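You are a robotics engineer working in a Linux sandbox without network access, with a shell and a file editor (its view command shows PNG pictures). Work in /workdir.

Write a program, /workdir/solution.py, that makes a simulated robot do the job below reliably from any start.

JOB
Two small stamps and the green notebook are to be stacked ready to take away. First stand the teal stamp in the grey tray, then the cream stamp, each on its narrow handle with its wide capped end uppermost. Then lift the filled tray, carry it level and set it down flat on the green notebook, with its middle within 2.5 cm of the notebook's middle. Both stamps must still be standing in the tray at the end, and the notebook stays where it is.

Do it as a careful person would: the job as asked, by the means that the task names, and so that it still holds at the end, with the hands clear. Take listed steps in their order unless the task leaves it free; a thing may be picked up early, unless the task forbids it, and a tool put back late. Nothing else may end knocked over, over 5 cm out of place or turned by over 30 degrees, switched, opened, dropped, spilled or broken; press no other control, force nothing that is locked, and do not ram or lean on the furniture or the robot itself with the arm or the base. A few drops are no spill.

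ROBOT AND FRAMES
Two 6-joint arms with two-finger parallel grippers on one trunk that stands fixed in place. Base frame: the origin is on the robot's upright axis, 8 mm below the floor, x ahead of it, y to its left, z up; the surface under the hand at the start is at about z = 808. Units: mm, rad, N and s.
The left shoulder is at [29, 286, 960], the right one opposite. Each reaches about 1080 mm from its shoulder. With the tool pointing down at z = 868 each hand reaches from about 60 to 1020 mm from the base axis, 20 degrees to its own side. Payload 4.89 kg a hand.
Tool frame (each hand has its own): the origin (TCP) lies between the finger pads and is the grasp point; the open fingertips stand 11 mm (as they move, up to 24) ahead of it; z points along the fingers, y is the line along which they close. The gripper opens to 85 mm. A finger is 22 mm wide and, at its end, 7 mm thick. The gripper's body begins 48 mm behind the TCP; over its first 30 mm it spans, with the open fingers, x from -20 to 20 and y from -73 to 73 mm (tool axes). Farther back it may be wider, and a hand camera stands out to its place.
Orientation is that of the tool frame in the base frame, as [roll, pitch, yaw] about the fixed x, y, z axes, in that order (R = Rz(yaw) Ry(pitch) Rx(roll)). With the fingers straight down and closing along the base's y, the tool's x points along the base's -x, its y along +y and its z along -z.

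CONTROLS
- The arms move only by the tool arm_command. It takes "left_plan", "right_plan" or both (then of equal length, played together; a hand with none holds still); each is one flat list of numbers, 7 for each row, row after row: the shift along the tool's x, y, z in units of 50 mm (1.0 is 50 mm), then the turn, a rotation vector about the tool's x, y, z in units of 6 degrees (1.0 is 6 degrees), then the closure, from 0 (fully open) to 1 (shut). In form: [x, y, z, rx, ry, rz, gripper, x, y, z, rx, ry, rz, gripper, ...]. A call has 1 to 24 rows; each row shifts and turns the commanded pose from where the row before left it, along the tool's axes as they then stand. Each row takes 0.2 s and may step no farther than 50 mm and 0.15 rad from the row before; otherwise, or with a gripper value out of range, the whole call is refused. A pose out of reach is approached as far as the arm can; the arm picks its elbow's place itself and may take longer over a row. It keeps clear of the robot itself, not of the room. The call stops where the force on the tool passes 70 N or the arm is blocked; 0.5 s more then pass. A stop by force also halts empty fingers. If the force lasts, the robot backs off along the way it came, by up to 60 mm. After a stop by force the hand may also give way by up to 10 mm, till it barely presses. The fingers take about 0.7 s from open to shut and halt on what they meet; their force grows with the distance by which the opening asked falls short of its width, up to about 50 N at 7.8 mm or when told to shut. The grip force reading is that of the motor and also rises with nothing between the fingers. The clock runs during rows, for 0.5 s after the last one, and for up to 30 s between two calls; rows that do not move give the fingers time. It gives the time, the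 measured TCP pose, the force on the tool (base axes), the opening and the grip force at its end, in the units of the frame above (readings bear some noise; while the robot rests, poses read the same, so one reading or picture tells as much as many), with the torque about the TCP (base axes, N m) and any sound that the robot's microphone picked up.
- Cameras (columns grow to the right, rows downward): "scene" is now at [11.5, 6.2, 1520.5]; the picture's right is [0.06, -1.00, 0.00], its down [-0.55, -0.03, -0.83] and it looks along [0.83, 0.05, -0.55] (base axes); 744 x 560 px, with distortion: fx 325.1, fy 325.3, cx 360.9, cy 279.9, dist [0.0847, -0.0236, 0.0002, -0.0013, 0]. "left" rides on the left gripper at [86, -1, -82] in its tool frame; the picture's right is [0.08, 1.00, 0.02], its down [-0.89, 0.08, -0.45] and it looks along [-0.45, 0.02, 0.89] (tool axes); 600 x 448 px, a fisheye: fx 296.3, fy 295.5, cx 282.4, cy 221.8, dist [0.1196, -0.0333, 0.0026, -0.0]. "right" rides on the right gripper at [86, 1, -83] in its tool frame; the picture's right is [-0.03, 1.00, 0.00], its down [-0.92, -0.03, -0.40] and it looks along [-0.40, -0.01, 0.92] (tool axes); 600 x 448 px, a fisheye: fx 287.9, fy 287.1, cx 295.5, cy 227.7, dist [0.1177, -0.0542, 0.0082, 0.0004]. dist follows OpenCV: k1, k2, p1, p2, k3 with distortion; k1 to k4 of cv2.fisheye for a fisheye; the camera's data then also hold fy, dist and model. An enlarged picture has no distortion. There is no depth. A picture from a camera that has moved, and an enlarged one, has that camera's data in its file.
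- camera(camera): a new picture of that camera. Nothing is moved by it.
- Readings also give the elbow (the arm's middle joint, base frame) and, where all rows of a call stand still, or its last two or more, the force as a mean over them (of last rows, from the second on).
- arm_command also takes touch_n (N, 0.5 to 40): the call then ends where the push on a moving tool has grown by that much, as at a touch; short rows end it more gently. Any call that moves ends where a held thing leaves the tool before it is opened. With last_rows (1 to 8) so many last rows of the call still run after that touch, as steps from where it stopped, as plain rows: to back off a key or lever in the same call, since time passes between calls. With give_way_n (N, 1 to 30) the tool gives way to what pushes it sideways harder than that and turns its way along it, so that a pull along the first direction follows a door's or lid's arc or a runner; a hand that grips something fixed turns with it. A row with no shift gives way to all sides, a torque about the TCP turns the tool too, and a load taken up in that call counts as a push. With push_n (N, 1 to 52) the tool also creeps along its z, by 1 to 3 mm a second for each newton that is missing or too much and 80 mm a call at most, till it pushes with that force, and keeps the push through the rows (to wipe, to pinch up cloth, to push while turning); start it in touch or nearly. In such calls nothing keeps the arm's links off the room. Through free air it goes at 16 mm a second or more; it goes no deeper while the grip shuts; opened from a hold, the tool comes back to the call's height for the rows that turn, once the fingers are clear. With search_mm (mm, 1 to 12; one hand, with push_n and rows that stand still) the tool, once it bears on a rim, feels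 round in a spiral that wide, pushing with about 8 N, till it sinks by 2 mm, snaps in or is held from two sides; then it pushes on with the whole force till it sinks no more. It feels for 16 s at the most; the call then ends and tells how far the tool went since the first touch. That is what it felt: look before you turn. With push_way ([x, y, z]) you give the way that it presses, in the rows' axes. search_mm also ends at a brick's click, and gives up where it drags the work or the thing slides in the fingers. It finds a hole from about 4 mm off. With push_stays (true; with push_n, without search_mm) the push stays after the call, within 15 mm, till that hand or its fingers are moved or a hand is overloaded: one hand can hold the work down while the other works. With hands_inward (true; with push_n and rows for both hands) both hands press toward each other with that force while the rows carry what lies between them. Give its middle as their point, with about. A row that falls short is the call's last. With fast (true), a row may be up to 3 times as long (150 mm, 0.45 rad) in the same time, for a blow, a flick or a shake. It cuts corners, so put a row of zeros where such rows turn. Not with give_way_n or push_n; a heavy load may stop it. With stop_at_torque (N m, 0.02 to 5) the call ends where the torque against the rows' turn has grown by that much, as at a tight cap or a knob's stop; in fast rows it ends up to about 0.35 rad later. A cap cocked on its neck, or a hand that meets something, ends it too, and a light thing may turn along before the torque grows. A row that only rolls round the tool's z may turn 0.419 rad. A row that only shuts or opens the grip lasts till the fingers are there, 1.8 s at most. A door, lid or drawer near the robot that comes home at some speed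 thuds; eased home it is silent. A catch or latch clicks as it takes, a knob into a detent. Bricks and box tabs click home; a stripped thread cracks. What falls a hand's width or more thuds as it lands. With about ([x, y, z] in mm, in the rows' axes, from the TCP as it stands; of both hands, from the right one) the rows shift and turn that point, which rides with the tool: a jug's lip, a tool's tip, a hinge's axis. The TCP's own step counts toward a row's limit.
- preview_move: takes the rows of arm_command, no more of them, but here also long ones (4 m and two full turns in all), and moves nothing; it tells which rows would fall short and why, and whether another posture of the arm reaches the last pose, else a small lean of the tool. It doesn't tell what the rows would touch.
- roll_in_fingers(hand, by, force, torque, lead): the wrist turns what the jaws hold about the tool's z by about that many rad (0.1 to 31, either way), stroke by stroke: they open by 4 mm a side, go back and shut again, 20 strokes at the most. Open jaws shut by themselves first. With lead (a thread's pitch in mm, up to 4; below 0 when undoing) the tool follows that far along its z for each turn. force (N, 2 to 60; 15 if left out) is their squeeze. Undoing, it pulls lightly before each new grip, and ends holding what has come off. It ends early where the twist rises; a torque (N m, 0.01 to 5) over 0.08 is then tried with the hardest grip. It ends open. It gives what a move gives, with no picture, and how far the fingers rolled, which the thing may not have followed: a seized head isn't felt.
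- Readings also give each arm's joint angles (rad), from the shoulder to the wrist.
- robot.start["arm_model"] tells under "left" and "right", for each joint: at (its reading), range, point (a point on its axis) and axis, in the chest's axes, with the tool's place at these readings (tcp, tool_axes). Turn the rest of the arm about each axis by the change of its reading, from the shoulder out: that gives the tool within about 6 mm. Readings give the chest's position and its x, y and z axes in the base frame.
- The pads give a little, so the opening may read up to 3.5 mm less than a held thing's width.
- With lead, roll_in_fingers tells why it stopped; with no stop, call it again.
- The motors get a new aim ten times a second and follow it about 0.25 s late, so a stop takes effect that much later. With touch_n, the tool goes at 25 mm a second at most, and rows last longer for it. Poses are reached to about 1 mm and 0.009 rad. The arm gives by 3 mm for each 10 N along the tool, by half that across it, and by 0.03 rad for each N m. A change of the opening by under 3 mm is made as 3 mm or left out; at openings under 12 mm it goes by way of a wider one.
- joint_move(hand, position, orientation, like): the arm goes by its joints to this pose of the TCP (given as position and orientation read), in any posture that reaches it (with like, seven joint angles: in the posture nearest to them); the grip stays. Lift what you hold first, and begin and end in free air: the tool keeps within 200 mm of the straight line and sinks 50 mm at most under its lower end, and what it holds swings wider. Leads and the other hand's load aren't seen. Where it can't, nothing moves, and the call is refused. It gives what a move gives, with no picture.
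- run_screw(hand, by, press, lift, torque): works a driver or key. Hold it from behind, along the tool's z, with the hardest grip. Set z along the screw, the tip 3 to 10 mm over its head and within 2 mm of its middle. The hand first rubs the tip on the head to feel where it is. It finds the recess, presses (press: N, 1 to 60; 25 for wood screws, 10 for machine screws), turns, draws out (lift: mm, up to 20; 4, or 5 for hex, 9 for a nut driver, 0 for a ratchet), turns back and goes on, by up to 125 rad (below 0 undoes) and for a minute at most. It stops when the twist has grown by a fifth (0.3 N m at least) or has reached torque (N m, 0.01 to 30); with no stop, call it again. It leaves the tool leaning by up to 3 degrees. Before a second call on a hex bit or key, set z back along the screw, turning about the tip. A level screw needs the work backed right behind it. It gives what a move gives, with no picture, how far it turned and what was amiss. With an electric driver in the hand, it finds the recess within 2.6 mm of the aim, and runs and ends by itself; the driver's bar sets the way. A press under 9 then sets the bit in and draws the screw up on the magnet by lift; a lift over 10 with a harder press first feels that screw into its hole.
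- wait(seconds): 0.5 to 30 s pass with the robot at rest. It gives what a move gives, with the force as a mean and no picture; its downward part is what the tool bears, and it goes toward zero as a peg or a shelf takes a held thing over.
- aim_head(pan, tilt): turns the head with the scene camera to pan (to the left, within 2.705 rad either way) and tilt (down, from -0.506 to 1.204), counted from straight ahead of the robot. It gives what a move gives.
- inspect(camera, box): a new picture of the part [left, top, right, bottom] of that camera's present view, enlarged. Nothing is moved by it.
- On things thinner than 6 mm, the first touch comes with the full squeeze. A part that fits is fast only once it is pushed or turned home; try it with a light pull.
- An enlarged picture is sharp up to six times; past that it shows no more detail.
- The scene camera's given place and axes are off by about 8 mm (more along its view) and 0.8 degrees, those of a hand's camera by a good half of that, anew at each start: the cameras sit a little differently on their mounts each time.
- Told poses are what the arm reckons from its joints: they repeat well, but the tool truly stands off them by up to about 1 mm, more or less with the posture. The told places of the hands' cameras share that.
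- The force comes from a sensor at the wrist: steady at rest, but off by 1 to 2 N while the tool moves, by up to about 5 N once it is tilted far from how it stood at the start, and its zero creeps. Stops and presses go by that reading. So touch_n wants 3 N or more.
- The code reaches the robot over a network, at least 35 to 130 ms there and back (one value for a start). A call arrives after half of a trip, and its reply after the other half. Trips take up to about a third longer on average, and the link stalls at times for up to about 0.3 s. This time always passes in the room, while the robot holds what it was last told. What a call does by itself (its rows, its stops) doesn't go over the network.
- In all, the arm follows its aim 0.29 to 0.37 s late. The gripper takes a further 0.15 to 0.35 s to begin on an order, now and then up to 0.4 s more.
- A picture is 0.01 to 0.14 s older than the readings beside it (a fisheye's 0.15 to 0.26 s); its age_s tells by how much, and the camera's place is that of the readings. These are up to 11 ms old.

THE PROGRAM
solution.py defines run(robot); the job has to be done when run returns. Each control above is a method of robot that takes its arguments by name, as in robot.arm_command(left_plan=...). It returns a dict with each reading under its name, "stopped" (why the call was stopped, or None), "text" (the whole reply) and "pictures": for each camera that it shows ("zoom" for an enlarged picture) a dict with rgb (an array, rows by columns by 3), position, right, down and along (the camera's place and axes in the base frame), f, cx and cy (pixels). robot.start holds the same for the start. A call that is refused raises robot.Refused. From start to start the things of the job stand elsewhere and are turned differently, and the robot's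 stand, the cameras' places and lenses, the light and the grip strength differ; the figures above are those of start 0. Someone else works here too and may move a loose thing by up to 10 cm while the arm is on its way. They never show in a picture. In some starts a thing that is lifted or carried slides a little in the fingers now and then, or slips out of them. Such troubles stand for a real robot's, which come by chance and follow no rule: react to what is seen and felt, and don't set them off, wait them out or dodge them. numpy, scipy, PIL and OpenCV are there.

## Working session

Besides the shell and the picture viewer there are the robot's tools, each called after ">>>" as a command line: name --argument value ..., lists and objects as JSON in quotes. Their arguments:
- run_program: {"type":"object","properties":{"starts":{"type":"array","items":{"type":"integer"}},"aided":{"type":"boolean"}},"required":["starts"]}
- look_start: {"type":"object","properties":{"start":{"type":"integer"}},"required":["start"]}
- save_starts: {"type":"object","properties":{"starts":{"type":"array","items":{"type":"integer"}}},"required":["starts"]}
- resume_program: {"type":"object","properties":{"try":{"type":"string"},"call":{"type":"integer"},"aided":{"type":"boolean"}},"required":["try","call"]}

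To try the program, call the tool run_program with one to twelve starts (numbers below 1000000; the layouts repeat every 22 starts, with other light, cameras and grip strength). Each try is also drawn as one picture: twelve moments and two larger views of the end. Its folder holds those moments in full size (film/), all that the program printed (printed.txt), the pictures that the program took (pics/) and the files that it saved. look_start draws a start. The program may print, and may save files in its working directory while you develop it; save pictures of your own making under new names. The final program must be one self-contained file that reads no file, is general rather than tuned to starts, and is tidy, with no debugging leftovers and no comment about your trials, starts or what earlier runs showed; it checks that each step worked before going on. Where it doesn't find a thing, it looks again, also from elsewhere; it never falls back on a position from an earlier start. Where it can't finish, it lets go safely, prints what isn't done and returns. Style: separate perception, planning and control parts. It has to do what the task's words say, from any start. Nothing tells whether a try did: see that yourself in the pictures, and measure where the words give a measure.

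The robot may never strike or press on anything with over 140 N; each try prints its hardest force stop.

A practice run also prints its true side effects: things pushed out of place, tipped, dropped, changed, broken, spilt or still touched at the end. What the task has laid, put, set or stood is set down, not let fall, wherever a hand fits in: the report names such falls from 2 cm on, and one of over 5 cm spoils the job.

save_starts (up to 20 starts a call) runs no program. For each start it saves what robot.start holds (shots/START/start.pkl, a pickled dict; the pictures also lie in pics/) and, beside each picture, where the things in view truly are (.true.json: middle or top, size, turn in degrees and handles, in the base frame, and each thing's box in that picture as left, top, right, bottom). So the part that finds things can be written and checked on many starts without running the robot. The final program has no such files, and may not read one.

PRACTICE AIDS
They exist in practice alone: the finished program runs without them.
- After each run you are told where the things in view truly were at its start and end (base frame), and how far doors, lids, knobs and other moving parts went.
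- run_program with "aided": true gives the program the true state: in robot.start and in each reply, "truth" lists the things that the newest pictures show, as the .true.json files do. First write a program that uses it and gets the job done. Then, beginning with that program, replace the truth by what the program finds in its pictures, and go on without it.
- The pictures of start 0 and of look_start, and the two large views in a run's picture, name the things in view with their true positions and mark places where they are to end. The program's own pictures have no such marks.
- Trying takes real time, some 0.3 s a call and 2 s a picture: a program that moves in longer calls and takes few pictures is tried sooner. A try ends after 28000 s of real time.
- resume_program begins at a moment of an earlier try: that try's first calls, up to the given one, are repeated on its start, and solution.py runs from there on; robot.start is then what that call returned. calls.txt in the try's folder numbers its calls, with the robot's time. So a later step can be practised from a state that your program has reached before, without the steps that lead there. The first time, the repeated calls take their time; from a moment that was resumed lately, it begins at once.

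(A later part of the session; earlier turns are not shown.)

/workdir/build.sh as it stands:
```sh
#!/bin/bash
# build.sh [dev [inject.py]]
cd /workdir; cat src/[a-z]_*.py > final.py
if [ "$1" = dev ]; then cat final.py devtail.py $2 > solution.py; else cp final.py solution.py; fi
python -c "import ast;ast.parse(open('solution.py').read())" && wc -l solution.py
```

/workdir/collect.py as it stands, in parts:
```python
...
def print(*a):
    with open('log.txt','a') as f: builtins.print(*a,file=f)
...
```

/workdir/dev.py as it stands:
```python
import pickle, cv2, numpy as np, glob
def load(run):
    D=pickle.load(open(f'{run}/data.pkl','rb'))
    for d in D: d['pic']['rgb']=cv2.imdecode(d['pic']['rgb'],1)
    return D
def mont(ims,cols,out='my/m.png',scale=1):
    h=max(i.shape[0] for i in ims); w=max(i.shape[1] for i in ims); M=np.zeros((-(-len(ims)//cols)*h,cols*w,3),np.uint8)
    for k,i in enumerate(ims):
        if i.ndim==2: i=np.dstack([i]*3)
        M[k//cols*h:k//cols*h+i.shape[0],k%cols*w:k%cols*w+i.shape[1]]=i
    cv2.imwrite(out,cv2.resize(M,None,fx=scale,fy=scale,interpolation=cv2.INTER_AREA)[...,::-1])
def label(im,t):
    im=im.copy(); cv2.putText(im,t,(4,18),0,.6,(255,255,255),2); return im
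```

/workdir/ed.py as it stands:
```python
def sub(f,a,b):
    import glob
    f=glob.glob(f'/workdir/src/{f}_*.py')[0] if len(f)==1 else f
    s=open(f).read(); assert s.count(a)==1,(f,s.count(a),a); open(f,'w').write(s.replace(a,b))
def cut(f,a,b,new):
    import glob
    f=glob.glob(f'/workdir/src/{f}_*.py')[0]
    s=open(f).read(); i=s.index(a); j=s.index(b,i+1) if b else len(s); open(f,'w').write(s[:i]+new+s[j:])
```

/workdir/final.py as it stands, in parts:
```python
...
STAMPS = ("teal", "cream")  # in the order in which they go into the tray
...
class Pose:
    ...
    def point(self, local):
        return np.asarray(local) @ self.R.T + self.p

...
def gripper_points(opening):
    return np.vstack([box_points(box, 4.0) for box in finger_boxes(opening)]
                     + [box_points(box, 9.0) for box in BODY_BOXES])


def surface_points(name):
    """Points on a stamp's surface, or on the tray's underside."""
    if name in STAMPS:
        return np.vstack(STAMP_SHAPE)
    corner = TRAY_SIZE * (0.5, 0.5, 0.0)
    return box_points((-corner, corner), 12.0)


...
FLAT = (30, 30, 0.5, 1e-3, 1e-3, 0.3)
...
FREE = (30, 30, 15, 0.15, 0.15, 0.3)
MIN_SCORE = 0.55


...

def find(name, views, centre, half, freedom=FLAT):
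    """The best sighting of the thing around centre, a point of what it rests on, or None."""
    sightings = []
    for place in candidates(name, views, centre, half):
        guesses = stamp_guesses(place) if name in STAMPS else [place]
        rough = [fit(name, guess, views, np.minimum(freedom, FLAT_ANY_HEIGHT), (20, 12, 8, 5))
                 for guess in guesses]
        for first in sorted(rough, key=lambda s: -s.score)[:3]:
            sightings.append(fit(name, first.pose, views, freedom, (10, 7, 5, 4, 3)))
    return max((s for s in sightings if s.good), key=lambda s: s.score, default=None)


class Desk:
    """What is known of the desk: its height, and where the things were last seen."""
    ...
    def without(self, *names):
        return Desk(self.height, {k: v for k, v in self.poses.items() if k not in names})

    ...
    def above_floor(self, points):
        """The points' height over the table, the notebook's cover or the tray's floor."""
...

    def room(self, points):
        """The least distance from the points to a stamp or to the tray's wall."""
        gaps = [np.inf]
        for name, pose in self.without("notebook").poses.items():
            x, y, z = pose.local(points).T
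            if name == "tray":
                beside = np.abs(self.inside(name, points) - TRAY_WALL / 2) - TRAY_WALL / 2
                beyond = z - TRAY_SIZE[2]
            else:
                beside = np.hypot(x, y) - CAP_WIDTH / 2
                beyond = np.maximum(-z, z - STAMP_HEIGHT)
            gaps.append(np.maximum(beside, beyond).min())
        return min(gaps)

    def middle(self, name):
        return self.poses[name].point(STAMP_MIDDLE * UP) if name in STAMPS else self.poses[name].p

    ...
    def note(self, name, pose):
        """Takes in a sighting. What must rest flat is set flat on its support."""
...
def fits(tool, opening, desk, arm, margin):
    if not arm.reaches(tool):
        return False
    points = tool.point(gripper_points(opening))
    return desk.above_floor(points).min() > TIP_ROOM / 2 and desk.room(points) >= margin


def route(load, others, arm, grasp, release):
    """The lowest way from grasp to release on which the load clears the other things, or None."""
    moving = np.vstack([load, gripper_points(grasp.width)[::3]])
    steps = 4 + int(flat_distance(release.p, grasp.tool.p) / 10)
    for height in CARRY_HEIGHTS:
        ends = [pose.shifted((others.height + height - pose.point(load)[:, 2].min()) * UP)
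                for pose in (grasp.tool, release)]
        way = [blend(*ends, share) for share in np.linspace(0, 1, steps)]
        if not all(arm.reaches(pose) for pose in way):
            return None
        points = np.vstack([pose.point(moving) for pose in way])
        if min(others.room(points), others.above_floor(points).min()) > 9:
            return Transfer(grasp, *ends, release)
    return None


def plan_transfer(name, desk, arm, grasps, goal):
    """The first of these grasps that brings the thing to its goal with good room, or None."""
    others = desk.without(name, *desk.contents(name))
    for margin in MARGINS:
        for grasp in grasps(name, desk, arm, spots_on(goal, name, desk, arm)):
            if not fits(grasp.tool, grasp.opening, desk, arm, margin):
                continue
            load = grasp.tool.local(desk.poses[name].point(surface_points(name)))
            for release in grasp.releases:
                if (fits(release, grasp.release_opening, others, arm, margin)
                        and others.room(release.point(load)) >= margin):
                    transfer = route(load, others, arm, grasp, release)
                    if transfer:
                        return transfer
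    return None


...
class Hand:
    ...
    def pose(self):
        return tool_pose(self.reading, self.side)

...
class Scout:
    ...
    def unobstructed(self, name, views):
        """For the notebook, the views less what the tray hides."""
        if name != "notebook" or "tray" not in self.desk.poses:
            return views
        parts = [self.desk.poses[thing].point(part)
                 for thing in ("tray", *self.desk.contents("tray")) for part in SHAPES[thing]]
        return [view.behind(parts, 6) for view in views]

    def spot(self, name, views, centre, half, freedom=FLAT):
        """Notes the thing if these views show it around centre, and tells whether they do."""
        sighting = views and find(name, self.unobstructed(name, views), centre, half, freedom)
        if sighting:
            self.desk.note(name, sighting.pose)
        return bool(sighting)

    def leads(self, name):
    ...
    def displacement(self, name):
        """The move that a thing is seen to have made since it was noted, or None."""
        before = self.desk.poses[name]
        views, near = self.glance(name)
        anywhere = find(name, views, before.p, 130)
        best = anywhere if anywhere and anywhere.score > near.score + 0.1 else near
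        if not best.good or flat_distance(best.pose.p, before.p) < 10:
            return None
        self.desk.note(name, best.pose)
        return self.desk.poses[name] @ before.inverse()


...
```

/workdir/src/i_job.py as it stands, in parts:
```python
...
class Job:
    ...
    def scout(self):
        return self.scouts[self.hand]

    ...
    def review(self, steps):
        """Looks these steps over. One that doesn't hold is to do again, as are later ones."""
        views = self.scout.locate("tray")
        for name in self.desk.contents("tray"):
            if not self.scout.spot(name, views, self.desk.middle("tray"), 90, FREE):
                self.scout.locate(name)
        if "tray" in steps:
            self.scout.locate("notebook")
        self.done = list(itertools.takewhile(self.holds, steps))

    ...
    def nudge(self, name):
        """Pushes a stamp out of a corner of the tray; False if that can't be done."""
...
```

```bash
cd /workdir && cat replay.py; cat t_cov.py
```

```text
from dev import *
import sys,time
exec(open('final.py').read())
TN={'teal':'teal stamp','cream':'cream stamp','tray':'grey stamp tray','notebook':'green notebook'}
HZ={'teal':16,'cream':16,'tray':11,'notebook':6.5}
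def raw(d):
    r=d['reading']; c=d['cam']; tool=Pose(np.array(r[c+'_position']),Rotation.from_euler('xyz',r[c+'_orientation']).as_matrix())
    return View(d['pic']).behind([tool.point(box_points(b,12.)) for b in finger_boxes(r[c+'_grip_width'])],12)
class Run:
    def __init__(s,run):
        s.D=D=load(run); c=[d['cal'] for d in D if d.get('cal')][0]; s.m=Pose(*c[:2]); s.z=c[2]
        s.pal=Palette(raw(D[0]),level_grid(np.array([750,100,800.]),(250,400),8))
    def v(s,i): return s.pal.paint(raw(s.D[i])).remounted(s.m)
    def true(s,i,n):
        t=s.D[i]['truth'][TN[n]]; return Pose(np.array(t['centre'])-HZ[n]*UP,turn(np.radians(t['yaw']+90)*UP))
    def show(s,i,n,pose=None,key='likeness'):
        v=s.v(i); im=s.D[i]['pic']['rgb'].copy(); l=np.uint8(np.dstack([getattr(v,key)[n],getattr(v,key)[n],v.hidden*.6])*255)
        if n!='wood':
          for q in v.project(outline(SHAPES[n],pose or s.true(i,n),v.eye.p,100)[0]):
            for I in (im,l): cv2.circle(I,tuple(int(round(x)) for x in q),1,(255,0,255),-1)
        return [label(im,f"{i} {s.D[i]['tag']}"),l]
def rep(n,s,T):
    if s is None: return f'{n[:4]} NONE'
    t=T[TN[n]]; e=s.pose.point([0,0,HZ[n]])-t['centre']
    return f"{n[:4]} {e[0]:.0f},{e[1]:.0f},{e[2]:.0f} L{np.degrees(s.pose.lean):.0f}/{t['tilt']} s{s.score:.2f}"
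from t_plan import *
import collections,faulthandler; faulthandler.dump_traceback_later(110)
rng=np.random.default_rng(1); C=collections.Counter(); tm=0
for it in range(int(sys.argv[1])):
    n=it%22; s,d=setup(n); arms=[Arm(s,'left'),Arm(s,'right')]
    tr=d.poses['tray']; nb=d.poses['notebook']; where=['start','start','nb'][it%3]
    if where=='nb': tr=Pose(nb.p+13*UP,tr.R)
    d.poses['tray']=tr
    while True:
        d.poses['cream']=Pose(tr.point([-36+rng.normal()*6,-8+rng.normal()*10,4]),np.eye(3))
        yaw=rng.uniform(0,6.28); R=turn(yaw*UP)@turn([0,np.radians(87),0])
        p=Pose(tr.point([rng.uniform(-10,75),rng.uniform(-50,50),4+10]),R); pts=p.point(surface_points('teal'))
        l=tr.local(pts); sh=np.minimum([72,47]-l.max(0)[:2],0)+np.maximum([-72,-47]-l.min(0)[:2],0)
        p=p.shifted(tr.R@[*sh,0])
        if d.without('teal','tray').room(p.point(surface_points('teal')))>-3: break
    d.poses['teal']=p; t0=time.time(); res='none'
    for nm,f in [(f'{g.__name__[:5]} {goal} {k}',lambda g=g,goal=goal,k=k:plan_transfer('teal',d,arms[k],g,goal)) for g,goal in((standing_grasps,'tray'),(standing_grasps,'table'),(laying_grasps,'table')) for k in(0,1)]+[('x',lambda:(d.move('cream',Pose(d.homes['cream'],np.eye(3))),d.move('tray',Pose(d.homes['tray'],tr.R)))[0])]+[(f'cleared {g.__name__[:2]} {k}',lambda g=g,k=k:plan_transfer('teal',d,arms[k],g,'table')) for g in(standing_grasps,laying_grasps) for k in(0,1)]+[('nudge',lambda:plan_nudge('teal',d,arms[0]))]:
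        t=f()
        if t:
            res=nm
            if 'lay' in nm:
                d.move('teal',t.release@t.grasp.tool.inverse()@p)
                res+=' then '+str([bool(plan_transfer('teal',d,a,standing_grasps,'tray')) for a in arms])
            break
    if time.time()-t0>3 or res=='none': print(it,where,res,round(time.time()-t0,1),np.round(tr.local(p.point(30*UP))),np.round(np.degrees(bearing(tr.R.T@p.R[:,2]))),np.round(tr.local(d.poses['cream'].p)),flush=True)
    C[where,res]+=1; tm=max(tm,time.time()-t0)
for k in sorted(C): print(k,C[k])
print(tm)
```

```bash
cd /workdir && python - <<'E'
from ed import *
sub('e','''def find(name, views, centre, half, freedom=FLAT):
    """The best sighting of the thing around centre, a point of what it rests on, or None."""
''','''def find(name, views, desk, centre, half, freedom=FLAT):
    """The best sighting of the thing around centre, a point of what it rests on, or None."""
''')
sub('e','''    return max((s for s in sightings if s.good), key=lambda s: s.score, default=None)
''','''    return max((s for s in sightings if s.good and desk.allows(name, s.pose)),
               key=lambda s: s.score, default=None)
''')
sub('f','''    def room(self, points):''','''    def allows(self, name, pose):
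        """Whether the thing could be there, rather than sunk in the table or the tray's floor."""
        below = self.without("notebook") if name in STAMPS else Desk(self.height)
        return below.above_floor(pose.point(surface_points(name))).min() > -SIGHT_ERROR

    def room(self, points):''')
sub('e','''MIN_SCORE = 0.55
''','''MIN_SCORE, SURE_SCORE = 0.55, 0.8
SIGHT_ERROR = 10.0  # in height, at the most
''')
sub('h','''        """Notes the thing if these views show it around centre, and tells whether they do."""
        sighting = views and find(name, self.unobstructed(name, views), centre, half, freedom)
        if sighting:
            self.desk.note(name, sighting.pose)
        return bool(sighting)
''','''        """Notes the thing if these views show it around centre. Gives its score, or else 0."""
        views = self.unobstructed(name, views)
        sighting = views and find(name, views, self.desk, centre, half, freedom)
        if not sighting:
            return 0.0
        self.desk.note(name, sighting.pose)
        return sighting.score
''')
sub('h','anywhere = find(name, views, before.p, 130)','anywhere = find(name, views, self.desk, before.p, 130)')
sub('i','''            if not self.scout.spot(name, views, self.desk.middle("tray"), 90, FREE):''','''            if self.scout.spot(name, views, self.desk.middle("tray"), 90, FREE) < SURE_SCORE:''')
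sub('g','''def route(load''','''def shuts_freely(grasp, others, margin):
    """Whether nothing but the thing itself comes between the fingers."""
    return all(others.room(grasp.tool.point(gripper_points(opening))) >= margin
               for opening in np.arange(grasp.width, grasp.opening, 12.0))


def route(load''')
sub('g','''            if not fits(grasp.tool, grasp.opening, desk, arm, margin):
                continue
''','''            if not (fits(grasp.tool, grasp.opening, desk, arm, margin)
                    and shuts_freely(grasp, others, margin)):
                continue
''')
E
./build.sh dev inj.py; (OMP_NUM_THREADS=1 timeout 400 python t_cov.py 120 2>&1 | tail -30)
python - <<'E'
import glob,re,numpy as np
# z errors of all correct finds so far
import collections
Z=collections.defaultdict(list)
for f in glob.glob('/workdir/runs/0*/log.txt'):
    for l in open(f):
        m=re.search(r'FIND (\S+) (\w+) \[.*? L(\d+) s([\d.]+) v([\d.]+) err (\[.*?\]) T(\d+)',l)
        if m and 'displ' not in m[1]:
            e=eval(m[6])
            if np.hypot(*e[:2])<10: Z[m[2]].append((e[2],float(m[4]),int(m[3])-int(m[7])))
for k,v in Z.items():
    v=np.array(v); print(k,len(v),np.percentile(v[:,0],[0,1,50,99,100]),np.percentile(v[:,1],[0,1,5,50]),np.percentile(v[:,2],[0,50,99,100]))
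E
```

```text
1359 solution.py
('nb', 'cleared la 0') 1
('nb', 'cleared st 0') 1
('nb', 'layin table 0 then [True, False]') 5
('nb', 'layin table 0 then [True, True]') 4
('nb', 'nudge') 29
('start', 'cleared la 0') 2
('start', 'cleared st 0') 4
('start', 'cleared st 1') 2
('start', 'layin table 0 then [True, False]') 8
('start', 'layin table 0 then [True, True]') 9
('start', 'nudge') 47
('start', 'stand tray 0') 8
1.2419204711914062
notebook 98 [-2. -2.  0.  1.  1.] [0.55   0.5694 0.59   0.935 ] [0. 0. 0. 0.]
tray 189 [-4. -4. -1.  1.  2.] [0.79   0.8288 0.87   0.98  ] [0.   0.   1.12 2.  ]
teal 229 [-4.   -3.    0.    2.72 11.  ] [0.58   0.7256 0.83   0.98  ] [-8.  1.  4.  4.]
cream 169 [-4.   -4.    0.    4.88 11.  ] [0.57   0.6336 0.78   0.95  ] [-7.    1.    2.32  3.  ]
```

```bash
cd /workdir && grep -nE "PLAN|nudge|TRUE|left the tool" runs/011_start36/log.txt | awk '/PLAN|nudge|left the/{if(p)print p; print; p=""; next}{p=$0}' | grep -v NONE | cut -c1-190 | head -40; (cat inj1.py; echo "SEED=0; MODES=['tipin teal','tipin cream','tipin cream']") > inj.py; ./build.sh dev inj.py
```

```text
1:      TRUE teal [649, -22, 807] y-84 t0 | cream [660, -133, 807] y-91 t0 | tray [758, 223, 802] y-92 t0 | notebook [1005, 154, 797] y-19 t0
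24:      PLAN_TRANSFER teal standing_grasps tray 420 [647, -21, 831] [0, 15, -26] o60.0 room 17.0 lift 34 -> [791, 213, 835] [0, 15, -2] (0.0s)
44:      TRUE teal [792, 250, 807] y-155 t87 | cream [660, -133, 807] y-91 t0 | tray [758, 223, 802] y-92 t0 | notebook [1005, 154, 797] y-19 t0
63: 68.5 l clear_the_way.nudge.move     [818.4, 267.9, 888.7] F [0.4, 0.0, 0.2] w 0.0 gf 40.3
64: 72.2 l clear_the_way.nudge.lower    [818.9, 267.8, 839.2] F [0.2, -0.7, 0.5] w 0.0 gf 40.2
65:      LOWER clear_the_way.nudge None (0.0s)
66: 76.4 l clear_the_way.nudge.move     [796.5, 234.4, 839.5] F [0.7, 0.0, 2.1] w 0.0 gf 40.3
67:      TRUE teal [778, 229, 806] y-158 t86 | cream [660, -133, 807] y-91 t0 | tray [748, 210, 802] y-95 t0 | notebook [1005, 154, 797] y-19 t0
68: 78.1 l clear_the_way.nudge.rise.move [796.7, 234.4, 889.2] F [0.0, -0.5, -0.5] w 0.0 gf 40.5
69:      TRUE teal [778, 229, 806] y-155 t86 | cream [660, -133, 807] y-91 t0 | tray [748, 210, 802] y-95 t0 | notebook [1005, 154, 797] y-19 t0
85:      PLAN_TRANSFER teal laying_grasps table 420 [784, 221, 822] [0, 15, -54] o36.0 room 4.2 lift 31 -> [646, -29, 819] [0, 22, -118] (0.0s)
105:      TRUE teal [648, -23, 803] y143 t87 | cream [660, -133, 807] y-91 t0 | tray [748, 210, 802] y-95 t0 | notebook [1005, 154, 797] y-19 t0
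117:      PLAN_TRANSFER teal standing_grasps tray 420 [638, -42, 818] [0, 30, 62] o60.0 room 17.0 lift 41 -> [723, 209, 834] [0, -53, 18] (0.0s)
140:      TRUE teal [712, 206, 811] y36 t0 | cream [660, -133, 807] y-91 t0 | tray [748, 210, 802] y-95 t0 | notebook [1005, 154, 797] y-19 t0
153:      PLAN_TRANSFER cream standing_grasps tray 420 [657, -132, 831] [0, 15, -33] o60.0 room 17.0 lift 34 -> [780, 200, 835] [0, 15, -5] (0.0s)
174:      TRUE teal [712, 206, 811] y36 t0 | cream [783, 199, 811] y-63 t0 | tray [748, 210, 802] y-95 t0 | notebook [1005, 154, 797] y-19 t0
190:      PLAN_TRANSFER tray tray_grasps notebook 420 [748, 259, 822] [0, 15, -5] o20 room 7.1 lift 34 -> [973, 186, 835] [0, 15, 41] (0.0s)
205:      TRUE teal [713, 206, 838] y37 t1 | cream [784, 200, 838] y-63 t1 | tray [749, 211, 829] y-94 t1 | notebook [1005, 154, 797] y-19 t0
206:226.2 l move                         [877.7, 218.2, 856.6] F [-0.3, -1.0, -1.0] w 0.0 gf 40.1 stopped in row 10 (left hand): the held thing left the tool; the comma
209:      TRUE teal [813, 156, 811] y44 t0 | cream [822, 187, 806] y6 t82 | tray [830, 194, 802] y-82 t0 | notebook [1005, 154, 797] y-19 t0
227:      PLAN_TRANSFER cream standing_grasps tray 420 [820, 214, 820] [0, -50, 95] o60.0 room 7.9 lift 57 -> [858, 189, 839] [0, 30, 8] (0.0s)
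256:      TRUE teal [813, 156, 811] y44 t0 | cream [863, 190, 811] y-47 t0 | tray [830, 192, 802] y-81 t0 | notebook [1005, 154, 797] y-19 t0
270:      PLAN_TRANSFER tray tray_grasps notebook 420 [818, 239, 822] [0, 15, 8] o20 room 8.5 lift 34 -> [997, 200, 835] [0, 15, 8] (0.0s)
1359 solution.py
```

>>> run_program --starts '[31,37,38,39,40,41]' --aided true

```text
start 31: the program ran to its end; ended at 307 s after 164 calls; force stops 0; side effects: none; picture: runs/012_start31/film.png
truly, at the start (base frame, mm): teal stamp middle [630.0, -65.0, 817.0], turned -96.0 degrees; grey stamp tray top [636.0, 289.0, 805.0], turned -89.0 degrees; cream stamp middle [638.0, -165.0, 817.0], turned -96.0 degrees; grey stamp tray middle [636.0, 289.0, 812.0], turned -89.0 degrees; green notebook middle [885.0, 22.0, 808.0], turned 135.0 degrees; cream stamp cap middle [638.0, -165.0, 831.0], turned -96.0 degrees; teal stamp cap middle [630.0, -65.0, 831.0], turned -96.0 degrees; stamped sheet middle [832.0, -256.0, 801.0], its own corners [[743.0, -142.0, 803.0], [721.0, -354.0, 801.0], [925.0, -373.0, 805.0], [942.0, -159.0, 801.0]], 100% lying open; violet ink pad lid middle [837.0, -422.0, 813.0], turned to -0.0 degrees (shut 0.0, open 178.0); blank white sheet middle [858.0, 417.0, 801.0], its own corners [[786.0, 523.0, 804.0], [783.0, 313.0, 805.0], [931.0, 311.0, 801.0], [933.0, 521.0, 801.0]], 100% lying open; violet ink pad middle [837.0, -423.0, 806.0], turned -107.0 degrees; pink stamp middle [904.0, -500.0, 820.0], turned -33.0 degrees; pink stamp cap middle [904.0, -500.0, 806.0], turned -33.0 degrees
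truly, at the end (base frame, mm): teal stamp middle [915.0, 43.0, 834.0], turned 11.0 degrees; grey stamp tray top [884.0, 25.0, 818.0], turned -45.0 degrees; cream stamp middle [863.0, -8.0, 834.0], turned -10.0 degrees; grey stamp tray middle [884.0, 25.0, 825.0], turned -45.0 degrees; green notebook middle [885.0, 22.0, 808.0], turned 135.0 degrees
truly, parts that move: violet ink pad lid turns from 0 (shut) to 178 (open) degrees: -0 at the start, -0 to -0 on the way, -0 at the end; red ink pad lid turns from 0 (shut) to 178 (open) degrees: -0 at the start, -0 to -0 on the way, -0 at the end
INJECT tipin cream
Trying again to stand the cream stamp in the tray: it slipped out of the fingers.

start 37: the program ran to its end; ended at 229 s after 125 calls; force stops 0; side effects: none; picture: runs/012_start37/film.png
truly, at the start (base frame, mm): teal stamp middle [598.0, -90.0, 812.0], turned -99.0 degrees; grey stamp tray top [703.0, 52.0, 800.0], turned -107.0 degrees; cream stamp middle [590.0, -190.0, 812.0], turned -76.0 degrees; grey stamp tray middle [703.0, 52.0, 807.0], turned -107.0 degrees; green notebook middle [1005.0, -14.0, 802.0], turned 146.0 degrees; cream stamp cap middle [590.0, -190.0, 826.0], turned -76.0 degrees; teal stamp cap middle [598.0, -90.0, 826.0], turned -99.0 degrees; stamped sheet middle [798.0, -292.0, 796.0], its own corners [[710.0, -177.0, 798.0], [686.0, -389.0, 796.0], [890.0, -409.0, 799.0], [909.0, -195.0, 796.0]], 100% lying open; blank white sheet middle [829.0, 381.0, 796.0], its own corners [[757.0, 487.0, 798.0], [753.0, 277.0, 799.0], [901.0, 274.0, 796.0], [905.0, 484.0, 796.0]], 100% lying open
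truly, at the end (base frame, mm): teal stamp middle [1040.0, -3.0, 829.0], turned -37.0 degrees; grey stamp tray top [1005.0, -12.0, 813.0], turned -60.0 degrees; cream stamp middle [975.0, -39.0, 829.0], turned 11.0 degrees; grey stamp tray middle [1005.0, -12.0, 820.0], turned -60.0 degrees; green notebook middle [1005.0, -14.0, 802.0], turned 146.0 degrees
truly, parts that move: violet ink pad lid turns from 0 (shut) to 178 (open) degrees: -0 at the start, -0 to -0 on the way, -0 at the end; red ink pad lid turns from 0 (shut) to 178 (open) degrees: -0 at the start, -0 to -0 on the way, -0 at the end
INJECT tipin cream
Trying again to stand the cream stamp in the tray: it slipped out of the fingers.

start 38: the program ran to its end; ended at 188 s after 102 calls; force stops 0; side effects: none; picture: runs/012_start38/film.png
truly, at the start (base frame, mm): teal stamp middle [678.0, -72.0, 817.0], turned -95.0 degrees; grey stamp tray top [824.0, 228.0, 805.0], turned -103.0 degrees; cream stamp middle [681.0, -166.0, 817.0], turned -89.0 degrees; grey stamp tray middle [824.0, 228.0, 812.0], turned -103.0 degrees; green notebook middle [865.0, 6.0, 807.0], turned 50.0 degrees; cream stamp cap middle [681.0, -166.0, 831.0], turned -89.0 degrees; teal stamp cap middle [678.0, -72.0, 831.0], turned -95.0 degrees; blank white sheet middle [894.0, 429.0, 801.0], its own corners [[820.0, 533.0, 804.0], [821.0, 323.0, 804.0], [969.0, 324.0, 801.0], [968.0, 534.0, 801.0]], 100% lying open; violet ink pad lid middle [772.0, -413.0, 813.0], turned to -0.0 degrees (shut 0.0, open 178.0); violet ink pad middle [773.0, -414.0, 806.0], turned -73.0 degrees; stamped sheet middle [881.0, -245.0, 801.0], its own corners [[790.0, -132.0, 803.0], [772.0, -344.0, 801.0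], [976.0, -360.0, 804.0], [989.0, -145.0, 801.0]], 100% lying open
truly, at the end (base frame, mm): teal stamp middle [889.0, -22.0, 834.0], turned -107.0 degrees; grey stamp tray top [866.0, 8.0, 818.0], turned -130.0 degrees; cream stamp middle [834.0, 27.0, 834.0], turned 82.0 degrees; grey stamp tray middle [866.0, 8.0, 825.0], turned -130.0 degrees; green notebook middle [865.0, 6.0, 807.0], turned 50.0 degrees
truly, parts that move: violet ink pad lid turns from 0 (shut) to 178 (open) degrees: -0 at the start, -0 to -0 on the way, -0 at the end; red ink pad lid turns from 0 (shut) to 178 (open) degrees: -0 at the start, -0 to -0 on the way, -0 at the end
INJECT tipin cream
Trying again to stand the cream stamp in the tray: it slipped out of the fingers.

start 39: the program ran to its end; ended at 254 s after 133 calls; force stops 0; side effects: none; picture: runs/012_start39/film.png
truly, at the start (base frame, mm): teal stamp middle [638.0, -109.0, 820.0], turned -99.0 degrees; grey stamp tray top [600.0, 81.0, 808.0], turned -74.0 degrees; cream stamp middle [641.0, -202.0, 820.0], turned -100.0 degrees; grey stamp tray middle [600.0, 81.0, 815.0], turned -74.0 degrees; green notebook middle [928.0, 52.0, 810.0], turned 84.0 degrees; cream stamp cap middle [641.0, -202.0, 834.0], turned -100.0 degrees; teal stamp cap middle [638.0, -109.0, 834.0], turned -99.0 degrees; blank white sheet middle [856.0, 379.0, 804.0], its own corners [[780.0, 482.0, 807.0], [785.0, 273.0, 807.0], [933.0, 276.0, 804.0], [928.0, 486.0, 804.0]], 100% lying open; stamped sheet middle [854.0, -294.0, 804.0], its own corners [[761.0, -184.0, 806.0], [746.0, -396.0, 804.0], [950.0, -408.0, 807.0], [960.0, -193.0, 804.0]], 100% lying open
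truly, at the end (base frame, mm): teal stamp middle [965.0, 43.0, 837.0], turned 72.0 degrees; grey stamp tray top [929.0, 55.0, 821.0], turned -96.0 degrees; cream stamp middle [893.0, 50.0, 837.0], turned -69.0 degrees; grey stamp tray middle [929.0, 55.0, 828.0], turned -96.0 degrees; green notebook middle [928.0, 52.0, 810.0], turned 84.0 degrees
truly, parts that move: violet ink pad lid turns from 0 (shut) to 178 (open) degrees: -0 at the start, -0 to -0 on the way, -0 at the end; red ink pad lid turns from 0 (shut) to 178 (open) degrees: -0 at the start, -0 to -0 on the way, -0 at the end
INJECT tipin teal
Trying again to stand the teal stamp in the tray: it slipped out of the fingers.

start 40: the program ran to its end; ended at 204 s after 102 calls; force stops 0; side effects: none; picture: runs/012_start40/film.png
truly, at the start (base frame, mm): teal stamp middle [614.0, -54.0, 818.0], turned -79.0 degrees; grey stamp tray top [545.0, 271.0, 806.0], turned -95.0 degrees; cream stamp middle [617.0, -156.0, 818.0], turned -86.0 degrees; grey stamp tray middle [545.0, 271.0, 813.0], turned -95.0 degrees; green notebook middle [830.0, 0.0, 808.0], turned 1.0 degrees; cream stamp cap middle [617.0, -156.0, 832.0], turned -86.0 degrees; violet ink pad lid middle [757.0, -417.0, 814.0], turned to -0.0 degrees (shut 0.0, open 178.0); violet ink pad middle [756.0, -418.0, 807.0], turned -142.0 degrees; stamped sheet middle [826.0, -244.0, 802.0], its own corners [[733.0, -133.0, 804.0], [718.0, -345.0, 802.0], [923.0, -357.0, 805.0], [932.0, -142.0, 802.0]], 100% lying open; teal stamp cap middle [614.0, -54.0, 832.0], turned -79.0 degrees; blank white sheet middle [826.0, 430.0, 802.0], its own corners [[749.0, 533.0, 805.0], [754.0, 323.0, 805.0], [902.0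, 327.0, 802.0], [897.0, 537.0, 802.0]], 100% lying open; pink stamp middle [893.0, -499.0, 821.0], turned -17.0 degrees; pink stamp cap middle [893.0, -499.0, 807.0], turned -17.0 degrees; red ink pad lid middle [953.0, 383.0, 814.0], turned to -0.0 degrees (shut 0.0, open 178.0); red ink pad middle [954.0, 383.0, 807.0], turned -71.0 degrees
truly, at the end (base frame, mm): teal stamp middle [854.0, -34.0, 835.0], turned -30.0 degrees; grey stamp tray top [835.0, 1.0, 819.0], turned -140.0 degrees; cream stamp middle [805.0, 24.0, 835.0], turned -99.0 degrees; grey stamp tray middle [835.0, 1.0, 826.0], turned -140.0 degrees; green notebook middle [830.0, 0.0, 808.0], turned 1.0 degrees
truly, parts that move: violet ink pad lid turns from 0 (shut) to 178 (open) degrees: -0 at the start, -0 to -0 on the way, -0 at the end; red ink pad lid turns from 0 (shut) to 178 (open) degrees: -0 at the start, -0 to -0 on the way, -0 at the end
INJECT tipin teal
Trying again to stand the teal stamp in the tray: it slipped out of the fingers.

start 41: the program ran to its end; ended at 256 s after 123 calls; force stops 0; side effects: none; picture: runs/012_start41/film.png
truly, at the start (base frame, mm): teal stamp middle [626.0, -56.0, 823.0], turned -84.0 degrees; grey stamp tray top [594.0, 238.0, 811.0], turned -74.0 degrees; cream stamp middle [634.0, -158.0, 823.0], turned -92.0 degrees; grey stamp tray middle [594.0, 238.0, 818.0], turned -74.0 degrees; green notebook middle [897.0, 95.0, 813.0], turned 140.0 degrees; cream stamp cap middle [634.0, -158.0, 837.0], turned -92.0 degrees; teal stamp cap middle [626.0, -56.0, 837.0], turned -84.0 degrees; stamped sheet middle [841.0, -220.0, 807.0], its own corners [[741.0, -116.0, 809.0], [740.0, -328.0, 807.0],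 [945.0, -326.0, 810.0], [941.0, -112.0, 807.0]], 100% lying open; blank white sheet middle [797.0, 452.0, 807.0], its own corners [[714.0, 550.0, 809.0], [733.0, 341.0, 810.0], [881.0, 354.0, 807.0], [862.0, 563.0, 807.0]], 100% lying open; violet ink pad lid middle [845.0, -411.0, 819.0], turned to -0.0 degrees (shut 0.0, open 178.0); violet ink pad middle [845.0, -412.0, 812.0], turned -113.0 degrees; red ink pad lid middle [939.0, 423.0, 819.0], turned to -0.0 degrees (shut 0.0, open 178.0); red ink pad middle [939.0, 422.0, 812.0], turned -82.0 degrees; pink stamp middle [933.0, -450.0, 826.0], turned -20.0 degrees
truly, at the end (base frame, mm): teal stamp middle [923.0, 120.0, 840.0], turned -3.0 degrees; grey stamp tray top [895.0, 98.0, 824.0], turned -39.0 degrees; cream stamp middle [877.0, 64.0, 840.0], turned 35.0 degrees; grey stamp tray middle [895.0, 98.0, 831.0], turned -39.0 degrees; green notebook middle [897.0, 95.0, 813.0], turned 140.0 degrees
truly, parts that move: violet ink pad lid turns from 0 (shut) to 178 (open) degrees: -0 at the start, -0 to -0 on the way, -0 at the end; red ink pad lid turns from 0 (shut) to 178 (open) degrees: -0 at the start, -0 to -0 on the way, -0 at the end
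INJECT tipin cream
Trying again to stand the cream stamp in the tray: it slipped out of the fingers.
```

```bash
cd /workdir && python summ.py 012; grep -c "nudge.lower" runs/012*/log.txt; (cat inj1.py; echo "SEED=0; MODES=['moved teal','moved cream','moved tray','dest teal','dest cream','dest tray','dest tray','drop teal','drop cream']") > inj.py; ./build.sh dev inj.py
```

```text
012_start31 OK off3 nb0 tilt0 | te.83/1 g.82/1 | cr.83/1 g.48/2 | tr.86/1 g.89/2 | no.98/3 g.00/2 | none 6 t306.6 INJECT tipin cream / cream:slip 
012_start37 OK off2 nb0 tilt0 | te.81/2 g.80/0 | cr.75/2 g.74/1 | tr.91/2 g.81/15 | no.91/2 g.00/2 | none 4 t229.1 INJECT tipin cream / cream:slip 
012_start38 OK off2 nb0 tilt0 | te.90/1 g.84/1 | cr.78/2 g.92/3 | tr.92/1 g.93/1 | no.99/3 g.00/3 | none 0 t187.5 INJECT tipin cream / cream:slip 
012_start39 OK off3 nb0 tilt0 | te.77/2 g.69/4 | cr.95/2 g.99/2 | tr.88/2 g.83/2 | no.92/4 g.00/2 | none 10 t254.4 INJECT tipin teal / teal:slip 
012_start40 OK off5 nb0 tilt1 | te.94/1 g.63/6 | cr.89/1 g.96/1 | tr.88/1 g.91/1 | no.99/5 g.98/4 | none 0 t204.3 INJECT tipin teal / teal:slip 
012_start41 OK off4 nb0 tilt1 | te.86/2 g.84/1 | cr.87/3 g.70/4 | tr.90/3 g.89/2 | no.97/4 g.00/2 | none 4 t255.7 INJECT tipin cream / cream:slip 
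runs/012_start31/log.txt:0
runs/012_start37/log.txt:0
runs/012_start38/log.txt:0
runs/012_start39/log.txt:1
runs/012_start40/log.txt:0
runs/012_start41/log.txt:0
1359 solution.py
```

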